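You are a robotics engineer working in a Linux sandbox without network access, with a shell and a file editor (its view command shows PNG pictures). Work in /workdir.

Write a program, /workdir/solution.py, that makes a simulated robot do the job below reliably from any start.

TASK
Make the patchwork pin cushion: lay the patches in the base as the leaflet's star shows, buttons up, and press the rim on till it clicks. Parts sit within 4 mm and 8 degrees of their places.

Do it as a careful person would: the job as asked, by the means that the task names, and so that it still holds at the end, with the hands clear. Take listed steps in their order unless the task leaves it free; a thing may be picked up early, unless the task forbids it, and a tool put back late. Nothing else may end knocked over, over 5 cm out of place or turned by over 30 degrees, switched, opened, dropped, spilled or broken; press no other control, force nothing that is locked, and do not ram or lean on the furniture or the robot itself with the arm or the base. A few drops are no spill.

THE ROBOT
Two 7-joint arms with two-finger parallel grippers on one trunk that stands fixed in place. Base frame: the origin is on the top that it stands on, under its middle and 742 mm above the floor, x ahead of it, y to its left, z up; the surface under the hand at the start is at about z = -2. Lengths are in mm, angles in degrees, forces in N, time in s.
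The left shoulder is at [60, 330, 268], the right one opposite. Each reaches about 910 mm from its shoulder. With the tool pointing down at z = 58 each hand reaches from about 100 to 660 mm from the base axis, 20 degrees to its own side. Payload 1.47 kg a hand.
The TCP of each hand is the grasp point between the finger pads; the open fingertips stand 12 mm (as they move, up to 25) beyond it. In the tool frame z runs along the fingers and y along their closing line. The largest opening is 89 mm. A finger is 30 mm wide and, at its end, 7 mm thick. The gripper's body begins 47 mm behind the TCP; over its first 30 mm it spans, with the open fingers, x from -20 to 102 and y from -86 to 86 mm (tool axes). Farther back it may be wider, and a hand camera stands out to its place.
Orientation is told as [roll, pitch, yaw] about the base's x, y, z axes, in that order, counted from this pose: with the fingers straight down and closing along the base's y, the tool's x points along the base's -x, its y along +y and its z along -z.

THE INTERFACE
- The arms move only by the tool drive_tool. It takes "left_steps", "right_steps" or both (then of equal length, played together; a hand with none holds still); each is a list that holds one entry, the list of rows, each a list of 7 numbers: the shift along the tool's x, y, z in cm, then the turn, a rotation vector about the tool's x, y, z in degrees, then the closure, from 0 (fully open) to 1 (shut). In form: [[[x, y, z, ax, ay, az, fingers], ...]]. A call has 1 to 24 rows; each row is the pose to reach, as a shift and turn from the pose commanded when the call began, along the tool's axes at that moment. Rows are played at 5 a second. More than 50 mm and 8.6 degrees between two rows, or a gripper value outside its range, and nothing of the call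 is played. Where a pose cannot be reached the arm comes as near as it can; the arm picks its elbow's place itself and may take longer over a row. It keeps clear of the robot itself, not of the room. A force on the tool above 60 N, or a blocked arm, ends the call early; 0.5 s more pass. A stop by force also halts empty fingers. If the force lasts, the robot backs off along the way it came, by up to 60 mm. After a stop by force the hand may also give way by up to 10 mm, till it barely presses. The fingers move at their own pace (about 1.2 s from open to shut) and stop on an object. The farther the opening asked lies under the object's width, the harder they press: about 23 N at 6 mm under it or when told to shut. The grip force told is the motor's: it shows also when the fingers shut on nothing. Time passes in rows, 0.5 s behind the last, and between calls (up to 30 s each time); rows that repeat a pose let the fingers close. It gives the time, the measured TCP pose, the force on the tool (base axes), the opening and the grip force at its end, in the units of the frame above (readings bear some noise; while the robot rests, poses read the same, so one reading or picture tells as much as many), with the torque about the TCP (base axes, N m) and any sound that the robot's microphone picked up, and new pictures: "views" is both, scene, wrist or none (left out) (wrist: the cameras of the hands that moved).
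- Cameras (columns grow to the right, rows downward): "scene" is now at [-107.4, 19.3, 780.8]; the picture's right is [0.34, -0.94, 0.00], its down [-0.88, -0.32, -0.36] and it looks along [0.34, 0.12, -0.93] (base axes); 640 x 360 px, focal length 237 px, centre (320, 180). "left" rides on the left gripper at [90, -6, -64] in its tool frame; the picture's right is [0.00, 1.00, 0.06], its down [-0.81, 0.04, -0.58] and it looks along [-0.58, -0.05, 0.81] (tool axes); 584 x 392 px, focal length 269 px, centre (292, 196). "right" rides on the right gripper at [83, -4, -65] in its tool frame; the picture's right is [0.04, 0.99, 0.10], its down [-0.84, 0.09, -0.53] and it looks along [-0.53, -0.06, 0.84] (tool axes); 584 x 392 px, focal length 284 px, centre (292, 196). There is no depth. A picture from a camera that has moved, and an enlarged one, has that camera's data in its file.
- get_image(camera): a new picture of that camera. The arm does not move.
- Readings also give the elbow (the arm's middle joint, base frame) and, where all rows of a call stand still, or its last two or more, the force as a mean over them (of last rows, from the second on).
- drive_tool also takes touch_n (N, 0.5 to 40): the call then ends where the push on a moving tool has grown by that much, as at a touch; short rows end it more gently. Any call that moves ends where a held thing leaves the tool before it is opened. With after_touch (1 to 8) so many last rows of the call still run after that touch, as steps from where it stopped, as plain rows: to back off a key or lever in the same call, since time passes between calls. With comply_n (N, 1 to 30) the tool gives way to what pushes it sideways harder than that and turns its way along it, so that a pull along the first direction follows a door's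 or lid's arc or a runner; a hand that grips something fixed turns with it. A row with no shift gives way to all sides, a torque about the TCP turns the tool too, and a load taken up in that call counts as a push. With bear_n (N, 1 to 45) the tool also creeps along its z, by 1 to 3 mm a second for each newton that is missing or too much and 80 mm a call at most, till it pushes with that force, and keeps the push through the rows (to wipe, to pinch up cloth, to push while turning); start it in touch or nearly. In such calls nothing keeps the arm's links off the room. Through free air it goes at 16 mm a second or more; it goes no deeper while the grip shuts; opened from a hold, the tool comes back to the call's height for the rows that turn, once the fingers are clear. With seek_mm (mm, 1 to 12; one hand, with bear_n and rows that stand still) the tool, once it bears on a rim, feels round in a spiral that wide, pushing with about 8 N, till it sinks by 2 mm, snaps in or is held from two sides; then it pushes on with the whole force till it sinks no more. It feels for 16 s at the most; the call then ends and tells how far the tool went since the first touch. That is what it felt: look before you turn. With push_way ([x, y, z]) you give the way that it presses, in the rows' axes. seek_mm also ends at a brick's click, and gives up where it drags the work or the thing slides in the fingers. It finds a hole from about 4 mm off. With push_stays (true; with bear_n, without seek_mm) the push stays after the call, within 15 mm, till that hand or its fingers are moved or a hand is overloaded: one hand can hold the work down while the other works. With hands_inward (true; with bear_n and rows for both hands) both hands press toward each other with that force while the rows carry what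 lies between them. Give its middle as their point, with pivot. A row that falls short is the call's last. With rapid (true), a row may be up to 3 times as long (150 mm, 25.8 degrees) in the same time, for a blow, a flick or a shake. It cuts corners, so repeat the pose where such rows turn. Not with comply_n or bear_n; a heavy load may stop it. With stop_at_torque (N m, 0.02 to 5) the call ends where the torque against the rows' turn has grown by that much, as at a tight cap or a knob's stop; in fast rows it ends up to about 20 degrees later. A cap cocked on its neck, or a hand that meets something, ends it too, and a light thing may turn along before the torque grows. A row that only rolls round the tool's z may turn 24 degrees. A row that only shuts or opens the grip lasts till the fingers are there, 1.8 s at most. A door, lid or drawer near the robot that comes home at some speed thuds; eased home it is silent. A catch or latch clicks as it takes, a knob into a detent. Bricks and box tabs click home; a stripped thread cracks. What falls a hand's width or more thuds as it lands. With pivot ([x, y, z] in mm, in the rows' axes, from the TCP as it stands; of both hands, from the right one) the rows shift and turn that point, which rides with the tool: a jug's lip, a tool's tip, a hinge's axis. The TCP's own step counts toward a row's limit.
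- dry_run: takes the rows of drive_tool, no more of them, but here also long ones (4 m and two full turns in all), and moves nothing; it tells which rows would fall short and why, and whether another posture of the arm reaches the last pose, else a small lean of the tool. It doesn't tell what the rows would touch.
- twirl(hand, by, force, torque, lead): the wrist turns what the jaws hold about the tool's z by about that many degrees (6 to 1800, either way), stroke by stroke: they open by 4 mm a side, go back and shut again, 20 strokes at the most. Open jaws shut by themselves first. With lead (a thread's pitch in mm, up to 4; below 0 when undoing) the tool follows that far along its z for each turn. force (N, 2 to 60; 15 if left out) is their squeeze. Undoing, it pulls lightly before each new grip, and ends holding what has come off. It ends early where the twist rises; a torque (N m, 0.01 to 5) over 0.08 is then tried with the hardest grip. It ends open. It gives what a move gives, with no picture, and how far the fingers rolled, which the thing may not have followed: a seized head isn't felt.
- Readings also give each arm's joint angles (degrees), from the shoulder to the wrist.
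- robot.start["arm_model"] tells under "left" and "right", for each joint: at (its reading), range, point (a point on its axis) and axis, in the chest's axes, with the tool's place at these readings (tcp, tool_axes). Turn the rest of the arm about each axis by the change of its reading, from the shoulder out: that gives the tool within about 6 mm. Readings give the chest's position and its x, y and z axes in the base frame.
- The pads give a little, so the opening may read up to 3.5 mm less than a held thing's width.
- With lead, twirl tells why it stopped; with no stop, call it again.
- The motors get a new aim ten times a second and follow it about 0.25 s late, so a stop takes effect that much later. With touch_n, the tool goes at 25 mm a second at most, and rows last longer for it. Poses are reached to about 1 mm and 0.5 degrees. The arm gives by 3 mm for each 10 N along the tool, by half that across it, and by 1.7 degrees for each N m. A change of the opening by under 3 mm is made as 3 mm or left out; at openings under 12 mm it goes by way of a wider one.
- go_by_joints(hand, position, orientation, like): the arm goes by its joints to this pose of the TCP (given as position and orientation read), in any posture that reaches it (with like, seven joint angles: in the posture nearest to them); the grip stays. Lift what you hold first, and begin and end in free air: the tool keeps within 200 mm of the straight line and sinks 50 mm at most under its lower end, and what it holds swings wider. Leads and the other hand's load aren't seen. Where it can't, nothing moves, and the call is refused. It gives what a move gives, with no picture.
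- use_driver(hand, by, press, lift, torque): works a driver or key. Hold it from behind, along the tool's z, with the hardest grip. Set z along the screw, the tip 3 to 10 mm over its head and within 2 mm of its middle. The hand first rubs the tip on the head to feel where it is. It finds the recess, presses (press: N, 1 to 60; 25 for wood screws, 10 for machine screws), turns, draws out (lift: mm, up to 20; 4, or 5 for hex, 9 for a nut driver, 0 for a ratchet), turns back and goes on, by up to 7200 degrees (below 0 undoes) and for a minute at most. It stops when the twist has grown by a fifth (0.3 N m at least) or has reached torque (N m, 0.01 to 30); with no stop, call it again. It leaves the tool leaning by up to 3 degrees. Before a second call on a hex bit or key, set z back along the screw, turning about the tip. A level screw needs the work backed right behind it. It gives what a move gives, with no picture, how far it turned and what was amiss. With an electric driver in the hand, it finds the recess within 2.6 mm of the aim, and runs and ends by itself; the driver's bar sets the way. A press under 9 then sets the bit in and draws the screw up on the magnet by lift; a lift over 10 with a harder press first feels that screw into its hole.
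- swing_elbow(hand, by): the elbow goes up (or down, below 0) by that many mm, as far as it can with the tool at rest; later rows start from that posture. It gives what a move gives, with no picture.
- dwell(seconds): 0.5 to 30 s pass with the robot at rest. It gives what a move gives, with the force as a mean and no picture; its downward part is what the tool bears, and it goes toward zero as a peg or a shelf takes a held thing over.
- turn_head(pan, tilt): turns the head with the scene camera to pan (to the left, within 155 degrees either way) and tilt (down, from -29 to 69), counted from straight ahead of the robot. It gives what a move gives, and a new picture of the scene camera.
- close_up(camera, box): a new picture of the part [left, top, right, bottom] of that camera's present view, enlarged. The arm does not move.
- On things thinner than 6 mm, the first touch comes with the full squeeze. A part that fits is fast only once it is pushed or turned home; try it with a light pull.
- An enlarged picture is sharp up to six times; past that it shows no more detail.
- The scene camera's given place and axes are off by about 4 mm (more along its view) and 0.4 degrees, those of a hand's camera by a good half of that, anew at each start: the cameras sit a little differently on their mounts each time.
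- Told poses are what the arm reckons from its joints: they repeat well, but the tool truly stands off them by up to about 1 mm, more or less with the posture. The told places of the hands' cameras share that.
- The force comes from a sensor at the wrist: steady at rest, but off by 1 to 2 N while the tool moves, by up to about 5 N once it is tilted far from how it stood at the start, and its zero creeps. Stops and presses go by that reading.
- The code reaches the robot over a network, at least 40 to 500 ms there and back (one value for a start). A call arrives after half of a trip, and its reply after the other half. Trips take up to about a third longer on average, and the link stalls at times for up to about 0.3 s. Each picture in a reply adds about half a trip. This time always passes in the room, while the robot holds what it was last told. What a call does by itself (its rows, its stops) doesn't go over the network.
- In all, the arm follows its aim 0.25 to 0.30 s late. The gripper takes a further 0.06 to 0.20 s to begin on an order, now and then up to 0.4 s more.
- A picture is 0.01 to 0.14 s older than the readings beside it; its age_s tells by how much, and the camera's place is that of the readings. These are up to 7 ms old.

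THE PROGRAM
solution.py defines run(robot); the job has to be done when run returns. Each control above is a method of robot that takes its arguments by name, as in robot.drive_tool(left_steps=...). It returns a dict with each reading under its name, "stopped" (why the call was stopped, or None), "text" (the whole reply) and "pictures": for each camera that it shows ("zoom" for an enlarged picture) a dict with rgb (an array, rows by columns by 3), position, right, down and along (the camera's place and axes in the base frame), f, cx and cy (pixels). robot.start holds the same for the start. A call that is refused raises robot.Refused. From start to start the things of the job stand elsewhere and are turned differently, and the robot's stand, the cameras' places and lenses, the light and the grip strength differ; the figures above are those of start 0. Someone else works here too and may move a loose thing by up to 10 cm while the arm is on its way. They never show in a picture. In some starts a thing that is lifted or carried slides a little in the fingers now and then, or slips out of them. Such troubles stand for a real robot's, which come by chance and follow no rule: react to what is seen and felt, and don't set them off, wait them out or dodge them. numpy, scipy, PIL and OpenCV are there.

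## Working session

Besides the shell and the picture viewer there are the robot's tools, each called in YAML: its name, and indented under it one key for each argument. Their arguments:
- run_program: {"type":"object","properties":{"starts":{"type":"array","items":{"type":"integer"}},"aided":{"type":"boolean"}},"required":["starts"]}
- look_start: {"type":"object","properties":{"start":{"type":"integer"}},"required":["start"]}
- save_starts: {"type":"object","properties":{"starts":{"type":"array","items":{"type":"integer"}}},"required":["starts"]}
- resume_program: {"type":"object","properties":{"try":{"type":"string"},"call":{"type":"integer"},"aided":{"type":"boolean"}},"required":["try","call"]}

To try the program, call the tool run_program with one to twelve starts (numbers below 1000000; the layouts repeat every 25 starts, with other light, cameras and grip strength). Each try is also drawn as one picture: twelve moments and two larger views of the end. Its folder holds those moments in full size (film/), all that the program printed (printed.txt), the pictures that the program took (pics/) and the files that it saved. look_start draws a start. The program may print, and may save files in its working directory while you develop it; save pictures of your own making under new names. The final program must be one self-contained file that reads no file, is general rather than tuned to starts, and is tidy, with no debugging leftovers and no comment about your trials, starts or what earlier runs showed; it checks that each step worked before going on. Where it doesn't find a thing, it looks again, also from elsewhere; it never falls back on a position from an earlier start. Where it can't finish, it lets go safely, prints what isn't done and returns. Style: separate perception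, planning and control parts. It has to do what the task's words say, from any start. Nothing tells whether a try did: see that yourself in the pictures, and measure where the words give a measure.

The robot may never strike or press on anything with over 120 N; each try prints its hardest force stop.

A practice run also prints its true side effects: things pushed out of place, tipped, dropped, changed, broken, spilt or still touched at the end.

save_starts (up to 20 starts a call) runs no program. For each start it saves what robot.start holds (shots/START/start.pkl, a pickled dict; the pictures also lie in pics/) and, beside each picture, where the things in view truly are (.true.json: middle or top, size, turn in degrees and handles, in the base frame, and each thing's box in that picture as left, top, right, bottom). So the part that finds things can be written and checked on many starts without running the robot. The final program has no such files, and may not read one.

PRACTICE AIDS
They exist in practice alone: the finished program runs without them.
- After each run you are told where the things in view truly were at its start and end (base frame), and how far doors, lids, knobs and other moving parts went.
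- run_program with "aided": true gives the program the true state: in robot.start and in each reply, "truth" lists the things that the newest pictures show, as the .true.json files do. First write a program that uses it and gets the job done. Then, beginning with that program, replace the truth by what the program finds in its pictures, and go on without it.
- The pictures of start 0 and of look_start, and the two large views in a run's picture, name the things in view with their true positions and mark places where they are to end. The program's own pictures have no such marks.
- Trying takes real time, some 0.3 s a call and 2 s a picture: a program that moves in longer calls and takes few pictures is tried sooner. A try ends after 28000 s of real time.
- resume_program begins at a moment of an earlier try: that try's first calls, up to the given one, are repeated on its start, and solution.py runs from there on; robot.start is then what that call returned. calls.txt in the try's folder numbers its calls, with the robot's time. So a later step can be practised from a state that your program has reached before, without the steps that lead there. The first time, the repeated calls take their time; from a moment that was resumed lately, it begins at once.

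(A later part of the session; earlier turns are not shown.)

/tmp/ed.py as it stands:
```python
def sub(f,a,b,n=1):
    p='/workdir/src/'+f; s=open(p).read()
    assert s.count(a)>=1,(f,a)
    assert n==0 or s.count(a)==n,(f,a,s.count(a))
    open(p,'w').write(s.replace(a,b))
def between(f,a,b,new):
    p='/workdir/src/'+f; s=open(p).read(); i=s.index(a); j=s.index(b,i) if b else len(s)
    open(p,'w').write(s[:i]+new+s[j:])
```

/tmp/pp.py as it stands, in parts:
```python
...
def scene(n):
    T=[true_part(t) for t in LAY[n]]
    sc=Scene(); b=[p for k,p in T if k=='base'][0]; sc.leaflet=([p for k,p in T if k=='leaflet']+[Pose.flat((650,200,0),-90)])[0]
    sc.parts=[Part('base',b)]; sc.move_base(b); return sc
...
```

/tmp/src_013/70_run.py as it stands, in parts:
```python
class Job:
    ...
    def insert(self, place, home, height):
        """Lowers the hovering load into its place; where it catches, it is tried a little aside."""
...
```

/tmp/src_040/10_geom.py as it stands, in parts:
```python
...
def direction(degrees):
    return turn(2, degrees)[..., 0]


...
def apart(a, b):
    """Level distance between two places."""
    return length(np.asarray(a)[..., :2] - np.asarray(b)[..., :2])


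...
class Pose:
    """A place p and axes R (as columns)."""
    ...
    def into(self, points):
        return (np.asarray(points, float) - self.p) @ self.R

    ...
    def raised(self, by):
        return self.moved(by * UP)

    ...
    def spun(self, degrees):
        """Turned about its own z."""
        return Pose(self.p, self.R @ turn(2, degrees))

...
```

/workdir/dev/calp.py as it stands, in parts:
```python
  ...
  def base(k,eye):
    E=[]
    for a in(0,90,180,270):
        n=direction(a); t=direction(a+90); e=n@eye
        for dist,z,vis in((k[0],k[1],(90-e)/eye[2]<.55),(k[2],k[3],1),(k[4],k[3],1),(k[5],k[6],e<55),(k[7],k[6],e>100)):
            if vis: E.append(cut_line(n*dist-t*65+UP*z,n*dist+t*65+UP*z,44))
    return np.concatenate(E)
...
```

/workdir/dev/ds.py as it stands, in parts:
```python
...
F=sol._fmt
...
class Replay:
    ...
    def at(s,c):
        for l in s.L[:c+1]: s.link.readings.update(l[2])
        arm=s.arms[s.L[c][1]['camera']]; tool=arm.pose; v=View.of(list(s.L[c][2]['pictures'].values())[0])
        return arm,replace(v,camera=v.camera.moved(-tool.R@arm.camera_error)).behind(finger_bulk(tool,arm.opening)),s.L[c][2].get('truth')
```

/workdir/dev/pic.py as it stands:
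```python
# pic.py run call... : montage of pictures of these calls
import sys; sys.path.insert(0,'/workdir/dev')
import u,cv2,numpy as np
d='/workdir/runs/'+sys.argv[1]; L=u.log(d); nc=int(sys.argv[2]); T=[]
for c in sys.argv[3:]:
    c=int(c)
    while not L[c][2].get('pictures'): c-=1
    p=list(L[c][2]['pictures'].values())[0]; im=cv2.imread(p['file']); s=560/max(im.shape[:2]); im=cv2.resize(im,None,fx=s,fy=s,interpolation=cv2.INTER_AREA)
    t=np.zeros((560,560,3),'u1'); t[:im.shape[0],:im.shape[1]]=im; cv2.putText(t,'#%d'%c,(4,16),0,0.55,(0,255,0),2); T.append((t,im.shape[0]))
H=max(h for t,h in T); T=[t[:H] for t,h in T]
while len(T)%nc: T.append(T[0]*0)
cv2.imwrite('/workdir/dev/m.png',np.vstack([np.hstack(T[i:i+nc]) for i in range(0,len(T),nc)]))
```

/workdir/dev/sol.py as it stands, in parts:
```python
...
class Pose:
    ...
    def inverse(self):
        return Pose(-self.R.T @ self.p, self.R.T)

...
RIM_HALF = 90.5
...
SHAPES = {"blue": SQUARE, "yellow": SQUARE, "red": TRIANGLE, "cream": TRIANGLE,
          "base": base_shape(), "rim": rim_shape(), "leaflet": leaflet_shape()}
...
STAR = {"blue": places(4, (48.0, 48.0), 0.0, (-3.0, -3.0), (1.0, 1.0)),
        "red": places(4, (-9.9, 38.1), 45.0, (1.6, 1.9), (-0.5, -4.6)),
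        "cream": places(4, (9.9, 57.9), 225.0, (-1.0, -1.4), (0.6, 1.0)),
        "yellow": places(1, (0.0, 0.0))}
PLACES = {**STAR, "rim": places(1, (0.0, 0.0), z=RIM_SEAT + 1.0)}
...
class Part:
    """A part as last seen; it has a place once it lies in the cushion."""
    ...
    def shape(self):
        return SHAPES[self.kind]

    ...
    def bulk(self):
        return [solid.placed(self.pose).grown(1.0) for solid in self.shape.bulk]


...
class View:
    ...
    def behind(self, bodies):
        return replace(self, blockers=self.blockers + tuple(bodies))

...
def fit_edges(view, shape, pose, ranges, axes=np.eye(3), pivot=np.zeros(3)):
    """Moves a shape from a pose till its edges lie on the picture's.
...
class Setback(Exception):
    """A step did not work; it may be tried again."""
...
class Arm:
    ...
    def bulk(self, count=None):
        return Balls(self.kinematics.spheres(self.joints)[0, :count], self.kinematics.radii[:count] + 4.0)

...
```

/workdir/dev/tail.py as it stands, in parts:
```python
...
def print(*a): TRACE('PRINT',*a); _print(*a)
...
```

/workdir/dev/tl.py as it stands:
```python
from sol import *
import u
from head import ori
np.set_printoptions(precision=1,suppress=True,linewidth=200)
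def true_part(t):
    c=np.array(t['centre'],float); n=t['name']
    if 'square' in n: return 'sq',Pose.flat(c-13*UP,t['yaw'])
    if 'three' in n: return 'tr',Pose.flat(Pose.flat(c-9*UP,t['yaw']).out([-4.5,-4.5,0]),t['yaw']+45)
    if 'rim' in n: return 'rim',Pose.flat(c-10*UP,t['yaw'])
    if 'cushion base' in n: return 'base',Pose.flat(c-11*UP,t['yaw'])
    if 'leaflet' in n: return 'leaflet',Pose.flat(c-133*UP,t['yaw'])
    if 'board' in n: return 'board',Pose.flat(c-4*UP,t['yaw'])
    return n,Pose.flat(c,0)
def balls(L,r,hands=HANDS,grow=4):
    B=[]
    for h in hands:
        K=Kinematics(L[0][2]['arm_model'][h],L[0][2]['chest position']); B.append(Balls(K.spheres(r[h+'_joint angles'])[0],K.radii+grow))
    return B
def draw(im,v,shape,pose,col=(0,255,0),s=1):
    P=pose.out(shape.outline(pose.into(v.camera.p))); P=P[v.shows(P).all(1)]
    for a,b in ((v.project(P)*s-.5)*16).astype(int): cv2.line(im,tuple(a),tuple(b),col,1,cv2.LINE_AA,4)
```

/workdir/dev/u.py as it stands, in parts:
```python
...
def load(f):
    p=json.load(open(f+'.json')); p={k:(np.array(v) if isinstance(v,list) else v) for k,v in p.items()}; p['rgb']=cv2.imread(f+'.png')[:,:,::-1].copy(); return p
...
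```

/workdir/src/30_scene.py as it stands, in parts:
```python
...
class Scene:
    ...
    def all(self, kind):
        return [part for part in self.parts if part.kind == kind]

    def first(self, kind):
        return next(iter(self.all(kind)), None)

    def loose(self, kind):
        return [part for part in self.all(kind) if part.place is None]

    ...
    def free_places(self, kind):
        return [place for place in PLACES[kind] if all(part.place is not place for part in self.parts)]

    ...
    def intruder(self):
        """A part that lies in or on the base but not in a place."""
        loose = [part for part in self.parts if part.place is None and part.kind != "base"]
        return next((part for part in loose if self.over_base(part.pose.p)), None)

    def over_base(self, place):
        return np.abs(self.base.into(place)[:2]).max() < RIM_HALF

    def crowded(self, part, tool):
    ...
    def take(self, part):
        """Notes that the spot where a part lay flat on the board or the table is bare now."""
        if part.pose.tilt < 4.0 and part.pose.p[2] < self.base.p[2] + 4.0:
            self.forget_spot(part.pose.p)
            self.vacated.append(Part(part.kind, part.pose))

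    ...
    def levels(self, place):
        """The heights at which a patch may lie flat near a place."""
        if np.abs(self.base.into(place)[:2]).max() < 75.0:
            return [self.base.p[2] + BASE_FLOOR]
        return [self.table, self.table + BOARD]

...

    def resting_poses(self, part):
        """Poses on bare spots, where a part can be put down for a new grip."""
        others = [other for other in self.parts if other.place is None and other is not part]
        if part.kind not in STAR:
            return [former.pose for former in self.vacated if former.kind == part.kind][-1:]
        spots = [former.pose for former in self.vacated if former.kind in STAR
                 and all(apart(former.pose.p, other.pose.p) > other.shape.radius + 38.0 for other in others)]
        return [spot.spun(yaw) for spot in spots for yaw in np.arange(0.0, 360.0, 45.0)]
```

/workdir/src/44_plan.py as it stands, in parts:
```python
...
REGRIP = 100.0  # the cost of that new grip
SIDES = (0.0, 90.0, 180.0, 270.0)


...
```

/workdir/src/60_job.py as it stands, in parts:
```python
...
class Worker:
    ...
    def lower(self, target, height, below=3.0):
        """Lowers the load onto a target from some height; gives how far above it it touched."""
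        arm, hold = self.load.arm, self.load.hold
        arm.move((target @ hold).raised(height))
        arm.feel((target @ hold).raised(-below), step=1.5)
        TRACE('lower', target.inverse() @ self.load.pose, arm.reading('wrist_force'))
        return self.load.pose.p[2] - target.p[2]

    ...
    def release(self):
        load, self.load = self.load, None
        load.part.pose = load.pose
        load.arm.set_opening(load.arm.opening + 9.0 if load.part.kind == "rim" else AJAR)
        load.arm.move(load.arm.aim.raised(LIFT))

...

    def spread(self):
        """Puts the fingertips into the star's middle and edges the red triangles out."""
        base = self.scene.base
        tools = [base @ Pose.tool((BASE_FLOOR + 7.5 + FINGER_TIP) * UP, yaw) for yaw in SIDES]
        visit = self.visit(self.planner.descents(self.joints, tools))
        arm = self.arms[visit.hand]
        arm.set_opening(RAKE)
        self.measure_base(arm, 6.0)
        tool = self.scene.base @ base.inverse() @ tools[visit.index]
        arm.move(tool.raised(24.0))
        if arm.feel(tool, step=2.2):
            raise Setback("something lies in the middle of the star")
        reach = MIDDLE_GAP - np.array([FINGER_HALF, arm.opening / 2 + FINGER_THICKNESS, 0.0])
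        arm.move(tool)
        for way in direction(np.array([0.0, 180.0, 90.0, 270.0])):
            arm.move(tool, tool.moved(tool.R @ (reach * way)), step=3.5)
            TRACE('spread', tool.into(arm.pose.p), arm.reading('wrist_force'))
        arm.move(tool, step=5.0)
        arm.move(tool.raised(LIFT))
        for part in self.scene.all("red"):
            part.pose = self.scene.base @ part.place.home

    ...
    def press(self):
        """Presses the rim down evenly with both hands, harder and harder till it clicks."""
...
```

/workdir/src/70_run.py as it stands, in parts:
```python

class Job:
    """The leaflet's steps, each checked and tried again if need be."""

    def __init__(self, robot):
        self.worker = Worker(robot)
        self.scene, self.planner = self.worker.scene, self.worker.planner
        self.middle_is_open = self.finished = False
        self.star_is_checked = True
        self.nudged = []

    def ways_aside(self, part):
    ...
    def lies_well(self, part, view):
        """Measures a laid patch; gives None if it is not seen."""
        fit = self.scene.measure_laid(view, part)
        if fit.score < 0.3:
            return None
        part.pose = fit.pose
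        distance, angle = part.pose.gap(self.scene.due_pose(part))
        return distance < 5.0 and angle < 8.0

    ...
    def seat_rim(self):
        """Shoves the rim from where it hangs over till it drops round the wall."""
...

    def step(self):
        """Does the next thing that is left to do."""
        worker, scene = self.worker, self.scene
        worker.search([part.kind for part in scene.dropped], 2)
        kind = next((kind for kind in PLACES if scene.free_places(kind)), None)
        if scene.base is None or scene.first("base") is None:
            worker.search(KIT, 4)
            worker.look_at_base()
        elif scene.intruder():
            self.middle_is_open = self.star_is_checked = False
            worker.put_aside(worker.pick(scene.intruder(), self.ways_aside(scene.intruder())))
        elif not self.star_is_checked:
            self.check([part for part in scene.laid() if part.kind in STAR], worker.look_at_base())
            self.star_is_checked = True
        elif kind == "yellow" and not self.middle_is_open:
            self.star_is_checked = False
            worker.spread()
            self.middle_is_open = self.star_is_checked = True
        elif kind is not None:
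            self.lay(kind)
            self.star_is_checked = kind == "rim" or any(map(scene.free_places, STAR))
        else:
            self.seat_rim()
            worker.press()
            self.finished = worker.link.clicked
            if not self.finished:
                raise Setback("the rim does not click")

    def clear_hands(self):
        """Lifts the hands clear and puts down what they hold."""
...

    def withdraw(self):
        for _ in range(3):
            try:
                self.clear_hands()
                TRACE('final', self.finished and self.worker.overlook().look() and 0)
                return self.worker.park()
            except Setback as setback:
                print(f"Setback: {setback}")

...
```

```bash
cd /workdir && python3 - <<'E'
import sys; sys.path.insert(0,'dev')
from ed import *
sub('30_scene.py','''        """Notes that the spot where a part lay flat on the board or the table is bare now."""
        if part.pose.tilt < 4.0 and part.pose.p[2] < self.base.p[2] + 4.0:
''','''        """Notes that the spot where a part lay on the board or the table is bare now."""
        flat = part.pose.tilt < 4.0 and part.pose.p[2] < self.base.p[2] + 4.0
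        if (flat or part.kind == "rim") and not self.over_base(part.pose.p):
''')
between('30_scene.py','    def resting_poses',None,'''    def resting_poses(self, part):
        """Poses on bare spots, where a part can be put down for a new grip."""
        if part.kind == "rim":
            return [former.pose for former in self.vacated if former.kind == "rim"][-1:]
        spots = [former.pose for former in self.vacated if former.kind in STAR]
        if len(spots) < 3:
            spots += [self.base @ Pose.flat(140.0 * direction(side), 0.0) for side in SIDES]
        others = [other for other in self.loose(*PLACES) if other is not part]
        spots = [spot for spot in spots if not self.over_base(spot.p, 36.0) and all(
            apart(spot.p, other.pose.p) > other.shape.radius + 38.0 for other in others)]
        return [spot.spun(yaw) for spot in spots for yaw in np.arange(0.0, 360.0, 45.0)]
''')
sub('30_scene.py','''    def loose(self, kind):
        return [part for part in self.all(kind) if part.place is None]''','''    def loose(self, *kinds):
        return [part for part in self.parts if part.kind in kinds and part.place is None]''')
sub('30_scene.py','''        loose = [part for part in self.parts if part.place is None and part.kind != "base"]
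        return next((part for part in loose if self.over_base(part.pose.p)), None)

    def over_base(self, place):
        return np.abs(self.base.into(place)[:2]).max() < RIM_HALF
''','''        return next((part for part in self.loose(*PLACES) if self.over_base(part.pose.p)), None)

    def over_base(self, place, margin=0.0):
        return np.abs(self.base.into(place)[:2]).max() < RIM_HALF + margin
''')
sub('30_scene.py','''        if np.abs(self.base.into(place)[:2]).max() < 75.0:''','''        if self.over_base(place):''')
sub('44_plan.py','SIDES = (0.0, 90.0, 180.0, 270.0)\n','')
sub('10_geom.py','UP = np','SIDES = (0.0, 90.0, 180.0, 270.0)\nUP = np')
sub('70_run.py','''        return distance < 5.0 and angle < 8.0''','''        leeway = (5.0, 8.0) if self.scene.free_places("yellow") else NEAT
        return distance < leeway[0] and angle < leeway[1]''')
sub('70_run.py','''class Job:''','''NEAT = (3.4, 6.5)  # how far from home, shifted and turned, a patch of the full star may be seen


class Job:''')
sub('70_run.py','''            self.seat_rim()
            worker.press()
            self.finished = worker.link.clicked
            if not self.finished:
                raise Setback("the rim does not click")
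''','''            self.seat_rim()
            self.fasten_rim()
''')
sub('70_run.py','''    def step(self):''','''    def fasten_rim(self):
        """Presses the rim till it clicks; if that fails again and again, it has to come off."""
        self.worker.press()
        self.presses += 1
        self.finished = self.worker.link.clicked
        if not self.finished:
            if self.presses % 3 == 0:
                self.scene.first("rim").place = None
            raise Setback("the rim does not click")

    def step(self):''')
sub('70_run.py','''        self.nudged = []
''','''        self.nudged, self.presses = [], 0
''')
sub('70_run.py','''    def withdraw(self):
        for _ in range(3):
            try:
                self.clear_hands()
''','''    def withdraw(self):
        """Empties the hands and parks the arms."""
        for attempt in range(4):
            try:
                if attempt > 1 and self.worker.load:
                    self.worker.put_down_here()
                self.clear_hands()
''')
sub('60_job.py','''    def spread(self):''','''    def put_down_here(self):
        """Lowers the load onto whatever is under it."""
        pose = self.load.pose
        height = pose.p[2] - self.scene.table
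        self.lower(pose.raised(-height), height)
        self.release()

    def spread(self):''')
E
cat > dev/ex11.py <<'E'

NEAT=(1.9,6.5)
E
dev/build.sh dev dev/ex11.py
```

```text
(no output)
```

run_program:
  starts: [120,121,122,123]
  aided: true

```text
start 120: the program ran to its end; ended at 1089 s after 624 calls; force stops 0; side effects: none; picture: runs/042_start120/film.png
truly, at the start (base frame, mm): square patch middle [467.0, 19.0, 12.0], turned -42.0 degrees; square patch middle [206.0, 420.0, 12.0], turned -87.0 degrees; square patch middle [419.0, 367.0, 12.0], turned -78.0 degrees; square patch middle [111.0, -150.0, 4.0], turned 54.0 degrees; square patch middle [305.0, 433.0, 12.0], turned -86.0 degrees; three-cornered patch middle [211.0, 346.0, 8.0], turned -79.0 degrees; three-cornered patch middle [258.0, -41.0, 8.0], turned -81.0 degrees; three-cornered patch middle [403.0, 452.0, 8.0], turned -86.0 degrees; three-cornered patch middle [310.0, 358.0, 8.0], turned -78.0 degrees; three-cornered patch middle [229.0, 253.0, 8.0], turned 93.0 degrees; three-cornered patch middle [116.0, -233.0, 0.0], turned -86.0 degrees; three-cornered patch middle [335.0, 267.0, 8.0], turned 95.0 degrees; three-cornered patch middle [448.0, 193.0, 8.0], turned 101.0 degrees; cushion rim middle [482.0, -165.0, 9.0], turned 30.0 degrees; brown project board middle [350.0, 116.0, -5.0], turned -83.0 degrees; weighted cushion base middle [306.0, 110.0, 10.0], turned -83.0 degrees
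truly, at the end (base frame, mm): square patch middle [306.0, 111.0, 22.0], turned 7.0 degrees; square patch middle [252.0, 153.0, 22.0], turned 7.0 degrees; square patch middle [360.0, 69.0, 22.0], turned -83.0 degrees; square patch middle [264.0, 57.0, 22.0], turned 97.0 degrees; square patch middle [347.0, 165.0, 22.0], turned -83.0 degrees; three-cornered patch middle [294.0, 152.0, 18.0], turned 7.0 degrees; three-cornered patch middle [316.0, 68.0, 18.0], turned -174.0 degrees; three-cornered patch middle [264.0, 99.0, 18.0], turned 97.0 degrees; three-cornered patch middle [347.0, 124.0, 18.0], turned -83.0 degrees; three-cornered patch middle [361.0, 111.0, 18.0], turned 97.0 degrees; three-cornered patch middle [305.0, 165.0, 18.0], turned -173.0 degrees; three-cornered patch middle [305.0, 56.0, 18.0], turned 7.0 degrees; three-cornered patch middle [251.0, 110.0, 18.0], turned -83.0 degrees; cushion rim middle [306.0, 111.0, 19.0], turned 7.0 degrees
Setback: stopped in row 5 (left hand): the held thing left the tool; the commanded pose is now the measured one
Setback: a blue patch slipped out of the fingers
Setback: stopped in row 2 (right hand): the held thing left the tool; the commanded pose is now the measured one
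Setback: the rim does not go over the wall
Setback: the rim does not go over the wall
The pin cushion is made.

start 121: the program ran to its end; ended at 694 s after 389 calls; force stops 0; side effects: none; picture: runs/042_start121/film.png
truly, at the start (base frame, mm): square patch middle [407.0, 334.0, 16.0], turned -75.0 degrees; square patch middle [178.0, 463.0, 16.0], turned -85.0 degrees; square patch middle [393.0, 418.0, 16.0], turned -76.0 degrees; square patch middle [69.0, -145.0, 8.0], turned -113.0 degrees; square patch middle [277.0, 479.0, 16.0], turned -84.0 degrees; three-cornered patch middle [186.0, 389.0, 11.0], turned -77.0 degrees; three-cornered patch middle [248.0, 4.0, 11.0], turned -79.0 degrees; three-cornered patch middle [374.0, 502.0, 11.0], turned -84.0 degrees; three-cornered patch middle [285.0, 405.0, 11.0], turned -76.0 degrees; three-cornered patch middle [208.0, 297.0, 11.0], turned 95.0 degrees; three-cornered patch middle [272.0, -90.0, 11.0], turned 102.0 degrees; three-cornered patch middle [313.0, 315.0, 11.0], turned 97.0 degrees; three-cornered patch middle [429.0, 246.0, 11.0], turned 103.0 degrees; cushion rim middle [447.0, -190.0, 12.0], turned 7.0 degrees; weighted cushion base middle [290.0, 157.0, 14.0], turned -81.0 degrees; brown project board middle [334.0, 164.0, -1.0], turned -81.0 degrees
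truly, at the end (base frame, mm): square patch middle [291.0, 157.0, 26.0], turned -81.0 degrees; square patch middle [330.0, 213.0, 26.0], turned -80.0 degrees; square patch middle [346.0, 118.0, 26.0], turned -171.0 degrees; square patch middle [234.0, 196.0, 26.0], turned -170.0 degrees; square patch middle [250.0, 101.0, 26.0], turned -170.0 degrees; three-cornered patch middle [278.0, 197.0, 21.0], turned 10.0 degrees; three-cornered patch middle [331.0, 171.0, 21.0], turned -80.0 degrees; three-cornered patch middle [251.0, 144.0, 21.0], turned 100.0 degrees; three-cornered patch middle [304.0, 116.0, 21.0], turned -170.0 degrees; three-cornered patch middle [345.0, 159.0, 21.0], turned 99.0 degrees; three-cornered patch middle [288.0, 210.0, 21.0], turned -170.0 degrees; three-cornered patch middle [292.0, 102.0, 21.0], turned 9.0 degrees; three-cornered patch middle [235.0, 155.0, 21.0], turned -80.0 degrees; cushion rim middle [290.0, 157.0, 22.0], turned 9.0 degrees
The pin cushion is made.

start 122: the program ran to its end; ended at 717 s after 441 calls; force stops 0; side effects: none; picture: runs/042_start122/film.png
truly, at the start (base frame, mm): square patch middle [435.0, 235.0, 20.0], turned -83.0 degrees; square patch middle [228.0, 397.0, 20.0], turned -93.0 degrees; square patch middle [434.0, 320.0, 20.0], turned -84.0 degrees; square patch middle [205.0, -322.0, 14.0], turned -30.0 degrees; square patch middle [328.0, 398.0, 20.0], turned -92.0 degrees; three-cornered patch middle [225.0, 322.0, 16.0], turned -85.0 degrees; three-cornered patch middle [228.0, -68.0, 16.0], turned -87.0 degrees; three-cornered patch middle [428.0, 406.0, 16.0], turned -92.0 degrees; three-cornered patch middle [325.0, 324.0, 16.0], turned -84.0 degrees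; three-cornered patch middle [233.0, 228.0, 16.0], turned 87.0 degrees; three-cornered patch middle [141.0, -244.0, 8.0], turned -98.0 degrees; three-cornered patch middle [339.0, 230.0, 16.0], turned 89.0 degrees; three-cornered patch middle [444.0, 144.0, 16.0], turned 95.0 degrees; cushion rim middle [432.0, -243.0, 17.0], turned 120.0 degrees; brown project board middle [338.0, 78.0, 3.0], turned -89.0 degrees; weighted cushion base middle [293.0, 78.0, 18.0], turned -89.0 degrees
truly, at the end (base frame, mm): square patch middle [292.0, 77.0, 30.0], turned -179.0 degrees; square patch middle [243.0, 125.0, 30.0], turned 0.0 degrees; square patch middle [342.0, 29.0, 30.0], turned -89.0 degrees; square patch middle [244.0, 28.0, 30.0], turned 1.0 degrees; square patch middle [339.0, 126.0, 30.0], turned -89.0 degrees; three-cornered patch middle [285.0, 118.0, 26.0], turned 0.0 degrees; three-cornered patch middle [334.0, 85.0, 26.0], turned -89.0 degrees; three-cornered patch middle [250.0, 71.0, 26.0], turned 91.0 degrees; three-cornered patch middle [301.0, 34.0, 26.0], turned -179.0 degrees; three-cornered patch middle [347.0, 72.0, 26.0], turned 91.0 degrees; three-cornered patch middle [286.0, 24.0, 26.0], turned 0.0 degrees; three-cornered patch middle [297.0, 131.0, 26.0], turned -179.0 degrees; three-cornered patch middle [238.0, 83.0, 26.0], turned -90.0 degrees; cushion rim middle [293.0, 78.0, 27.0], turned 90.0 degrees
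Setback: stopped in row 5 (left hand): the held thing left the tool; the commanded pose is now the measured one
Setback: a blue patch slipped out of the fingers
Setback: stopped in row 5 (left hand): the held thing left the tool; the commanded pose is now the measured one
Setback: a yellow patch slipped out of the fingers
The pin cushion is made.

start 123: the program ran to its end; ended at 656 s after 404 calls; force stops 0; side effects: none; picture: runs/042_start123/film.png
truly, at the start (base frame, mm): square patch middle [507.0, 232.0, 11.0], turned -94.0 degrees; square patch middle [334.0, 430.0, 11.0], turned -104.0 degrees; square patch middle [522.0, 315.0, 11.0], turned -95.0 degrees; square patch middle [158.0, -195.0, 6.0], turned -66.0 degrees; square patch middle [433.0, 413.0, 11.0], turned -103.0 degrees; three-cornered patch middle [317.0, 357.0, 7.0], turned -96.0 degrees; three-cornered patch middle [247.0, -26.0, 7.0], turned -98.0 degrees; three-cornered patch middle [532.0, 402.0, 7.0], turned -103.0 degrees; three-cornered patch middle [416.0, 340.0, 7.0], turned -95.0 degrees; three-cornered patch middle [307.0, 263.0, 7.0], turned 76.0 degrees; three-cornered patch middle [90.0, -105.0, -1.0], turned -166.0 degrees; three-cornered patch middle [412.0, 245.0, 7.0], turned 78.0 degrees; three-cornered patch middle [498.0, 141.0, 7.0], turned 84.0 degrees; cushion rim middle [418.0, -175.0, 8.0], turned 94.0 degrees; weighted cushion base middle [337.0, 104.0, 10.0], turned -100.0 degrees; brown project board middle [382.0, 97.0, -5.0], turned -100.0 degrees
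truly, at the end (base frame, mm): square patch middle [336.0, 104.0, 21.0], turned 170.0 degrees; square patch middle [281.0, 66.0, 21.0], turned 170.0 degrees; square patch middle [394.0, 144.0, 21.0], turned -100.0 degrees; square patch middle [298.0, 161.0, 21.0], turned 80.0 degrees; square patch middle [377.0, 48.0, 21.0], turned 169.0 degrees; three-cornered patch middle [340.0, 145.0, 17.0], turned -8.0 degrees; three-cornered patch middle [379.0, 102.0, 17.0], turned -99.0 degrees; three-cornered patch middle [295.0, 107.0, 17.0], turned 80.0 degrees; three-cornered patch middle [337.0, 60.0, 17.0], turned 170.0 degrees; three-cornered patch middle [389.0, 88.0, 17.0], turned 79.0 degrees; three-cornered patch middle [285.0, 121.0, 17.0], turned -101.0 degrees; three-cornered patch middle [322.0, 52.0, 17.0], turned -9.0 degrees; three-cornered patch middle [354.0, 155.0, 17.0], turned 170.0 degrees; cushion rim middle [337.0, 105.0, 18.0], turned 80.0 degrees
The pin cushion is made.
```

```bash
cd /workdir && python3 dev/ev.py 042; for s in 121 122 123; do echo == $s; awk '/laid yellow/{n++} n>=2' runs/042_start$s/trace.txt | awk '/inspect rim/{exit} {print}' | grep -v "inspect\|pick touch" | cut -c1-140|tail -12; done; echo; awk '/inspect rim/{n++} n>=1' runs/042_start120/trace.txt | grep -v " laid " | cut -c1-150
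```

```text
042_start120 624 b (-1 1 0°) (0 0 0°) (0 0 0°) (0 0 0°) | r (-2 -0 0°) (-1 1 0°) (1 1 -1°) (-3 -0 0°) | c (0 0 0°) (0 1 0°) (2 1 0°) (1 1 0°) | y (0 0 0°) MAX 2.5
042_start121 389 b (0 1 1°) (-1 1 1°) (0 1 1°) (-1 1 0°) | r (-0 -1 1°) (-1 -2 1°) (-2 0 1°) (-2 0 1°) | c (1 -1 1°) (1 1 1°) (1 1 0°) (1 1 0°) | y (1 -0 0°) MAX 2.4
042_start122 441 b (-1 2 0°) (1 2 1°) (1 1 1°) (-2 0 1°) | r (-2 0 1°) (-3 1 1°) (-2 -2 1°) (-3 -3 0°) | c (-0 2 0°) (2 1 0°) (1 1 1°) (-1 -0 1°) | y (-1 1 1°) MAX 3.7
042_start123 404 b (0 0 0°) (0 0 0°) (1 1 -1°) (1 0 0°) | r (0 -1 0°) (-2 2 0°) (1 -1 1°) (1 -3 2°) | c (1 1 -1°) (0 1 1°) (2 1 -1°) (3 -1 0°) | y (-1 1 0°) MAX 3.0
blue [ 0.1  0.8 -0.8  0.3] [0.9 0.6 0.4 0.6]
red [-1.2 -0.4 -1.   0.6] [1.3 1.3 0.  0.7]
cream [ 1.   0.7 -1.   0.2] [1.  0.8 0.  0.6]
yellow [-0.3  0.4 -0.8  0.2] [0.9 0.5 0.4 0.4]
== 121
#320 554s laid blue fit<233.7 196.9 12.1 y9.6 t0.0> s0.60 v1.00 <0.2 1.2 -0.0 y-0.1 t0.0> 100
#320 554s laid blue fit<346.7 119.1 12.1 y-80.3 t0.0> s0.58 v1.00 <-0.4 1.1 0.0 y0.0 t0.0> 100
#320 554s laid red fit<325.8 174.5 12.1 y-35.5 t0.0> s0.66 v1.00 <-0.7 0.2 -0.0 y-0.2 t0.0> 88
#322 556s base fit<290.4 157.7 2.2 y9.7 t0.0> s0.78 v0.53 <0.1 -0.0 0.1 y-0.0 t0.0>
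#322 556s laid red fit<252.0 142.2 12.2 y144.7 t0.0> s0.61 v1.00 <2.4 0.9 0.0 y0.0 t0.0> 90
#322 556s laid red fit<272.1 196.4 12.2 y52.9 t0.0> s0.61 v1.00 <1.1 3.4 -0.0 y-1.8 t0.0> 88
#324 559s laid red fit<252.6 141.5 12.2 y144.9 t0.0> s0.69 v0.95 <1.5 1.2 0.0 y0.2 t0.0> 92
#328 568s gripped 11.2 3.0 <252.4 141.3 12.2 y144.9 t0.0>
#329 569s slid <-0.3 0.2 0.1 y0.2 t0.1> [-1.1 -0.6  0.4]
#333 575s laid red fit<272.1 196.1 12.2 y55.2 t0.0> s0.71 v1.00 <0.8 3.2 -0.0 y0.5 t0.0> 92
#337 584s gripped 12.5 0.6 <272.9 195.6 12.2 y55.2 t0.0>
#338 585s slid <0.2 -0.9 -0.1 y-0.1 t0.0> [-0.6 -0.3  0.2]
== 122
#362 567s laid red fit<283.1 116.3 17.2 y47.0 t0.0> s0.60 v1.00 <2.1 0.7 0.0 y0.9 t0.0> 88
#362 567s laid blue fit<341.0 126.9 17.2 y1.4 t0.0> s0.61 v1.00 <1.3 1.5 0.0 y0.3 t0.0> 100
#362 567s laid red fit<332.2 88.6 17.2 y-43.7 t0.0> s0.61 v1.00 <0.1 2.1 0.0 y0.2 t0.0> 92
#367 578s laid red fit<283.2 116.5 17.2 y46.1 t0.0> s0.62 v1.00 <2.3 0.7 0.0 y0.0 t0.0> 88
#371 586s gripped 12.0 1.1 <283.3 116.5 17.2 y46.1 t0.0>
#372 588s slid <-0.4 -0.1 1.0 y0.0 t0.0> [ 0.1  0.3 -0.9]
#376 593s laid blue fit<341.8 127.2 17.2 y0.8 t0.0> s0.67 v1.00 <2.1 1.8 0.0 y-0.3 t0.0> 100
#380 601s gripped 13.7 13.3 <342.2 126.9 17.2 y0.8 t0.0>
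#381 602s slid <-0.3 0.2 1.2 y-0.3 t0.1> [ 0.5  0.2 -0.8]
#385 608s laid red fit<331.9 86.5 17.2 y-44.3 t0.0> s0.61 v1.00 <1.3 0.5 0.0 y-0.4 t0.0> 88
#389 615s gripped 12.3 0.2 <332.0 86.6 17.2 y-44.3 t0.0>
#390 616s slid <-0.2 0.3 0.7 y-0.3 t0.0> [ 0.4  0.  -0.9]
== 123
#318 491s laid cream fit<316.2 49.9 8.4 y35.3 t0.0> s0.72 v1.00 <-0.3 2.2 -0.0 y0.3 t0.0> 100
#322 498s gripped 12.5 0.4 <316.3 49.9 8.4 y35.3 t0.0>
#323 500s slid <0.1 0.2 0.8 y0.3 t0.0> [-0.8  0.1 -0.5]
#330 514s laid cream fit<358.8 161.0 8.4 y-145.4 t0.0> s0.71 v0.95 <-2.3 -0.8 0.0 y-0.4 t0.0> 100
#334 522s gripped 12.5 1.1 <358.8 161.1 8.4 y-145.4 t0.0>
#335 523s slid <-0.0 0.5 1.0 y-0.4 t0.0> [ 0.3  0.3 -0.2]
#339 531s laid red fit<335.4 143.3 8.4 y31.5 t0.0> s0.60 v0.95 <1.0 -0.2 0.0 y-3.5 t0.0> 85
#343 538s gripped 12.5 0.2 <335.5 143.1 8.4 y31.5 t0.0>
#344 540s slid <0.3 -0.1 0.8 y0.0 t0.1> [0.2 0.  0.1]
#348 546s laid red fit<379.0 108.6 8.4 y-55.1 t0.0> s0.66 v1.00 <-0.2 2.9 -0.0 y-0.1 t0.0> 88
#352 553s gripped 10.6 3.7 <378.7 108.4 8.4 y-55.1 t0.0>
#353 554s slid <0.2 -0.6 0.3 y0.0 t0.1> [0.9 0.7 1.3]

#410 668s inspect rim <485.8 -166.5 1.1 y30.5 t0.0> fit<481.4 -164.6 -2.8 y30.8 t0.4> s0.77 v0.55
#413 675s gripped 22.1 28.5 <481.4 -164.5 -2.8 y30.8 t0.4>
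#417 681s base fit<313.2 111.4 -0.1 y7.4 t0.0> s0.57 v0.33 <9.0 1.0 1.6 y0.2 t0.0>
#420 688s lower <-0.2 -0.2 -1.9 y-0.1 t0.3> [-0.4  0.5  0.9]
#424 693s inspect rim <319.2 106.8 20.0 y-82.8 t0.3> fit<320.0 106.2 20.1 y-82.3 t5.4> s0.68 v0.82
#424 693s rim lies <6.0 -6.0 20.2 y-89.6 t5.4>
#429 704s shove 0.0 6.0 [101.2   0.3  39.2] [-0.2  0.4 -0.1]
#432 708s inspect rim <320.0 106.2 20.1 y-82.3 t5.4> fit<308.7 102.7 19.8 y-81.7 t4.9> s0.67 v0.83
#432 708s rim lies <-5.7 -8.1 19.9 y-89.1 t4.9>
#436 719s shove 270.0 8.1 [  -0.3 -104.3   39.1] [-0.1  0.4  0.3]
#439 725s inspect rim <308.7 102.7 19.8 y-81.7 t4.9> fit<308.9 111.6 14.6 y-82.5 t3.8> s0.73 v0.84
#439 725s rim lies <-4.3 0.8 14.7 y-89.8 t3.8>
#443 734s shove 0.0 2.0 [101.5  -0.1  39. ] [0.  0.5 0. ]
#446 738s inspect rim <308.9 111.6 14.6 y-82.5 t3.8> fit<308.0 111.3 14.8 y-82.4 t3.7> s0.74 v0.84
#446 738s rim lies <-5.2 0.6 14.9 y-89.8 t3.7>
#450 746s shove 0.0 2.0 [101.4   0.2  39. ] [ 0.2  0.5 -0.1]
#453 750s inspect rim <308.0 111.3 14.8 y-82.4 t3.7> fit<308.1 111.4 14.7 y-82.4 t3.8> s0.73 v0.84
#453 750s rim lies <-5.1 0.7 14.8 y-89.8 t3.8>
#457 759s shove 0.0 2.0 [101.5  -0.2  39.2] [ 0.2  0.4 -0.1]
#460 763s inspect rim <308.1 111.4 14.7 y-82.4 t3.8> fit<307.9 111.2 14.8 y-82.4 t3.9> s0.74 v0.86
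#460 763s rim lies <-5.3 0.5 14.9 y-89.8 t3.9>
#464 772s shove 0.0 2.0 [101.3   0.1  38.8] [-0.1  0.2 -0.3]
#467 776s inspect rim <307.9 111.2 14.8 y-82.4 t3.9> fit<307.5 111.2 14.7 y-82.4 t3.9> s0.72 v0.84
#467 776s rim lies <-5.7 0.6 14.8 y-89.8 t3.9>
#471 785s shove 0.0 2.0 [101.8  -0.5  39.4] [ 0.   0.3 -0.2]
#472 787s PRINT Setback: the rim does not go over the wall
#475 791s inspect rim <307.5 111.2 14.7 y-82.4 t3.9> fit<307.9 111.2 14.5 y-82.7 t3.9> s0.78 v0.49
#478 797s gripped 22.1 27.4 <308.1 111.3 14.5 y-82.7 t3.9>
#483 811s lower <-0.3 0.1 1.7 y-0.2 t0.1> [-0.2  0.2 -0.3]
#487 816s base fit<304.0 111.4 -1.3 y7.7 t0.0> s0.73 v0.56 <-9.2 1.2 -1.2 y0.3 t0.0>
#489 817s base fit<304.1 111.4 -1.2 y7.8 t0.0> s0.79 v0.50 <0.2 -0.0 0.1 y0.1 t0.0>
#492 821s inspect rim <481.1 -164.6 -1.1 y30.6 t0.4> fit<480.4 -164.4 -2.8 y30.5 t1.2> s0.77 v0.51
#495 828s gripped 22.1 27.7 <480.3 -164.2 -2.8 y30.5 t1.2>
#499 834s base fit<294.8 108.3 0.5 y7.7 t0.0> s0.66 v0.40 <-9.6 -1.9 1.7 y-0.1 t0.0>
#502 841s lower <0.4 0.3 1.5 y-0.2 t0.3> [-0.2  0.2  0.3]
#506 847s inspect rim <301.4 103.2 23.9 y-82.5 t0.3> fit<303.3 103.9 19.2 y-82.4 t4.2> s0.67 v0.84
#506 847s rim lies <7.8 -5.5 18.7 y-90.2 t4.2>
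#511 859s shove 270.0 5.5 [   0.2 -103.8   39.2] [-0.2 -0.7 -0.4]
#514 865s inspect rim <303.3 103.9 19.2 y-82.4 t4.2> fit<301.3 110.4 14.5 y-82.4 t3.9> s0.78 v0.87
#514 865s rim lies <6.7 1.2 14.0 y-90.1 t3.9>
#522 884s shove 180.0 2.0 [-101.4    0.4   39.4] [-0.6 -0.9  0.5]
#525 889s inspect rim <301.3 110.4 14.5 y-82.4 t3.9> fit<300.9 110.3 13.8 y-82.8 t3.9> s0.81 v0.91
#525 889s rim lies <6.3 1.2 13.4 y-90.5 t3.9>
#529 899s shove 180.0 2.0 [-101.    -0.    39.2] [-0.9 -0.8  0.5]
#532 904s inspect rim <300.9 110.3 13.8 y-82.8 t3.9> fit<300.9 110.5 13.8 y-82.8 t3.8> s0.81 v0.91
#532 904s rim lies <6.3 1.4 13.3 y-90.5 t3.8>
#536 913s shove 180.0 2.0 [-101.5    0.6   39.2] [-1.  -0.8  0.6]
#539 918s inspect rim <300.9 110.5 13.8 y-82.8 t3.8> fit<300.9 110.6 14.1 y-82.8 t3.9> s0.81 v0.91
#539 918s rim lies <6.3 1.5 13.6 y-90.5 t3.9>
#543 928s shove 180.0 2.0 [-100.8    0.2   39.8] [-0.7 -0.7  0.5]
#546 932s inspect rim <300.9 110.6 14.1 y-82.8 t3.9> fit<301.1 110.5 14.0 y-82.8 t3.8> s0.82 v0.91
#546 932s rim lies <6.5 1.4 13.5 y-90.5 t3.8>
#550 942s shove 180.0 2.0 [-101.2   -0.    39.7] [-0.8 -0.7  0.4]
#553 947s inspect rim <301.1 110.5 14.0 y-82.8 t3.8> fit<301.0 110.5 13.9 y-82.8 t3.8> s0.81 v0.91
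#553 947s rim lies <6.4 1.4 13.5 y-90.5 t3.8>
#557 956s shove 180.0 2.0 [-100.8    0.    39.2] [-0.7 -0.8  0.5]
#558 959s PRINT Setback: the rim does not go over the wall
#561 962s inspect rim <301.0 110.5 13.9 y-82.8 t3.8> fit<301.7 110.1 14.4 y-82.8 t3.8> s0.77 v0.86
#564 970s gripped 22.1 27.8 <301.7 109.9 14.4 y-82.8 t3.8>
#569 982s lower <-0.3 0.9 5.2 y0.1 t0.2> [-0.3 -0.9  0.8]
#573 986s base fit<304.6 110.3 -1.8 y7.2 t0.0> s0.73 v0.59 <9.9 0.7 -2.3 y-0.5 t0.0>
#575 988s base fit<304.7 110.7 -1.7 y7.3 t0.0> s0.79 v0.55 <0.1 0.4 0.2 y0.0 t0.0>
#578 992s inspect rim <481.1 -163.6 2.4 y-59.3 t0.9> fit<479.8 -163.1 -1.9 y-59.5 t0.4> s0.77 v0.87
#581 999s gripped 22.1 27.5 <479.9 -163.1 -1.9 y-59.5 t0.4>
#585 1004s base fit<305.6 110.2 -1.8 y7.1 t0.0> s0.73 v0.46 <0.8 -0.6 -0.2 y-0.2 t0.0>
#588 1011s lower <0.8 0.2 0.6 y-0.1 t0.2> [-0.4 -0.7  0.1]
#592 1016s inspect rim <312.5 105.7 20.8 y7.0 t0.2> fit<311.6 104.8 19.6 y7.0 t5.2> s0.76 v0.88
#592 1016s rim lies <5.3 -6.1 21.5 y-0.0 t5.2>
#597 1027s shove 270.0 6.1 [  -0.2 -105.1   39.4] [-0.8 -1.3  1.1]
#600 1032s inspect rim <311.6 104.8 19.6 y7.0 t5.2> fit<312.1 112.1 14.0 y7.2 t4.0> s0.82 v0.91
#600 1032s rim lies <6.7 1.1 15.9 y0.1 t4.0>
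#604 1042s shove 0.0 6.7 [105.   -0.1  39.2] [-0.1 -0.5  0.5]
#607 1047s inspect rim <312.1 112.1 14.0 y7.2 t4.0> fit<305.9 110.1 9.5 y7.0 t0.3> s0.84 v0.89
#607 1047s rim lies <0.3 -0.1 11.4 y-0.0 t0.3>
#613 1062s press touch left [83.  83.  55.2] -0.3
#616 1069s HEARD snap
#616 1069s press touch right [-83.  -83.   55.2] 0.1
#617 1072s press 15.0 [-6.2  3.2 15. ] [-2.2 -5.4 13.8] True
#622 1083s final 0
#624 1089s PRINT The pin cushion is made.
```

```bash
cd /workdir && cat > /tmp/b.py <<'E'
import sys,time,re; sys.path.insert(0,'/workdir/dev')
from ds import *
R=Replay('042_start120')
for c,g,rim in ((417,413,Pose.flat((481.4,-164.5,-2.8),30.8)),(499,495,Pose.flat((480.3,-164.2,-2.8),30.5))):
    for l in R.L[:g+1]: R.link.readings.update(l[2])
    hold=rim.inverse()@R.arms[R.L[c][1]['camera']].pose
    arm,v,tr=R.at(c)
    b=Pose.flat((304.1,111.4,-1.2),7.8)
    laid=[Part(k,b@p.home) for k in STAR for p in STAR[k]]+[Part('rim',arm.pose@hold.inverse())]
    v=v.behind(s for p in laid for s in p.bulk())
    for lw in (2,3,4,5,6,7,10,25): print(c,lw,F(fit_edges(v,SHAPES['base'],b,(lw,lw,min(.6*lw,4),0,0,.2*lw))))
E
python3 /tmp/b.py; grep -h " base fit" runs/039*/trace.txt runs/04*/trace.txt | awk '{gsub("<","",$11); d=sqrt($11*$11+$12*$12); if(d>3&&d<12) print}' | head -40;  python3 dev/pic.py 042_start120 2 417 499
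```

```text
417 2 fit<305.4 110.2 0.0 y7.6 t0.0> s0.68 v0.36
417 3 fit<305.5 110.2 0.1 y7.5 t0.0> s0.68 v0.36
417 4 fit<305.5 110.2 0.1 y7.5 t0.0> s0.69 v0.36
417 5 fit<305.5 110.2 0.1 y7.5 t0.0> s0.69 v0.36
417 6 fit<305.5 110.2 0.1 y7.5 t0.0> s0.69 v0.36
417 7 fit<305.5 110.2 0.1 y7.5 t0.0> s0.69 v0.36
417 10 fit<305.5 110.2 0.1 y7.5 t0.0> s0.69 v0.36
417 25 fit<305.5 110.2 0.1 y7.5 t0.0> s0.69 v0.36
499 2 fit<305.6 110.1 0.1 y7.6 t0.0> s0.72 v0.36
499 3 fit<305.7 110.0 0.1 y7.5 t0.0> s0.72 v0.36
499 4 fit<305.7 110.0 0.2 y7.5 t0.0> s0.72 v0.36
499 5 fit<305.7 110.0 0.2 y7.5 t0.0> s0.72 v0.36
499 6 fit<305.8 110.0 0.2 y7.5 t0.0> s0.72 v0.36
499 7 fit<305.8 110.0 0.2 y7.5 t0.0> s0.72 v0.36
499 10 fit<305.7 110.0 0.2 y7.5 t0.0> s0.72 v0.36
499 25 fit<305.7 110.0 0.2 y7.5 t0.0> s0.72 v0.36
#23 50s base fit<262.2 174.7 5.4 y2.0 t0.0> s0.62 v0.92 2.3 3.7 -3.5 y0.3 t0.0>
#21 44s base fit<341.7 -148.2 0.1 y10.7 t0.0> s0.62 v0.98 -7.1 -9.0 2.2 y-0.2 t0.0>
#25 53s base fit<591.2 -7.2 -0.2 y77.9 t0.0> s0.72 v0.86 7.1 0.1 5.8 y0.1 t0.0>
#20 45s base fit<318.0 71.8 3.6 y84.4 t0.0> s0.72 v0.88 -2.3 -3.2 1.8 y-0.2 t0.0>
#20 42s base fit<297.0 55.0 -0.7 y10.6 t0.0> s0.70 v0.95 -2.2 4.4 4.0 y0.0 t0.0>
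#20 44s base fit<567.1 12.0 2.6 y75.5 t0.0> s0.65 v0.90 9.9 1.2 -5.3 y0.3 t0.0>
#22 46s base fit<265.7 54.7 -1.7 y7.5 t0.0> s0.71 v0.85 -6.5 -4.1 -4.5 y-0.3 t0.0>
#20 44s base fit<562.4 80.9 0.7 y83.0 t0.0> s0.62 v0.87 8.1 3.3 5.6 y-0.0 t0.0>
#23 52s base fit<541.8 -215.1 -0.1 y30.2 t0.0> s0.69 v0.92 -0.4 6.3 2.0 y0.1 t0.0>
#40 88s base fit<301.2 87.3 -1.7 y10.2 t0.0> s0.69 v0.97 -2.3 -3.3 -9.0 y0.0 t0.0>
#20 43s base fit<318.1 71.8 3.6 y84.4 t0.0> s0.72 v0.86 -2.2 -3.2 1.7 y-0.2 t0.0>
#20 43s base fit<297.3 55.3 -0.7 y10.6 t0.0> s0.71 v0.95 -1.6 4.5 3.8 y0.0 t0.0>
#20 42s base fit<567.9 20.2 6.0 y84.3 t0.0> s0.74 v0.88 -11.4 -1.8 3.2 y-0.4 t0.0>
#20 47s base fit<606.1 -24.1 4.5 y84.1 t0.0> s0.64 v0.85 5.1 -0.2 -7.0 y-0.4 t0.0>
#20 45s base fit<577.1 -21.9 7.4 y84.4 t0.0> s0.69 v0.86 4.0 9.4 -1.6 y0.3 t0.0>
#20 38s base fit<538.6 -136.2 2.5 y14.4 t0.0> s0.66 v0.85 3.4 -0.3 6.0 y-0.0 t0.0>
#286 404s base fit<537.3 -135.9 2.9 y14.5 t0.0> s0.67 v0.28 -3.5 0.0 -0.1 y0.1 t0.0>
#40 85s base fit<301.8 87.4 -2.0 y10.2 t0.0> s0.69 v0.95 -1.8 -3.5 -8.9 y0.0 t0.0>
#23 50s base fit<522.0 -267.0 1.7 y11.1 t0.0> s0.71 v0.97 -0.3 4.4 -5.6 y0.1 t0.0>
#417 758s base fit<522.9 -269.8 1.7 y11.1 t0.0> s0.71 v0.29 -0.1 -3.2 -0.3 y-0.0 t0.0>
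#428 776s base fit<521.8 -266.6 1.9 y11.1 t0.0> s0.71 v0.41 -0.5 3.3 0.1 y-0.1 t0.0>
#20 42s base fit<575.4 33.3 2.8 y85.7 t0.0> s0.70 v0.88 -5.0 3.1 -5.1 y0.0 t0.0>
#21 46s base fit<324.9 -151.1 6.6 y13.6 t0.0> s0.67 v0.90 -5.5 0.0 5.4 y-0.7 t0.0>
#417 681s base fit<313.2 111.4 -0.1 y7.4 t0.0> s0.57 v0.33 9.0 1.0 1.6 y0.2 t0.0>
#487 816s base fit<304.0 111.4 -1.3 y7.7 t0.0> s0.73 v0.56 -9.2 1.2 -1.2 y0.3 t0.0>
#499 834s base fit<294.8 108.3 0.5 y7.7 t0.0> s0.66 v0.40 -9.6 -1.9 1.7 y-0.1 t0.0>
#573 986s base fit<304.6 110.3 -1.8 y7.2 t0.0> s0.73 v0.59 9.9 0.7 -2.3 y-0.5 t0.0>
#20 44s base fit<293.9 76.5 6.3 y0.9 t0.0> s0.61 v0.91 -5.3 -3.0 0.4 y-0.1 t0.0>
```

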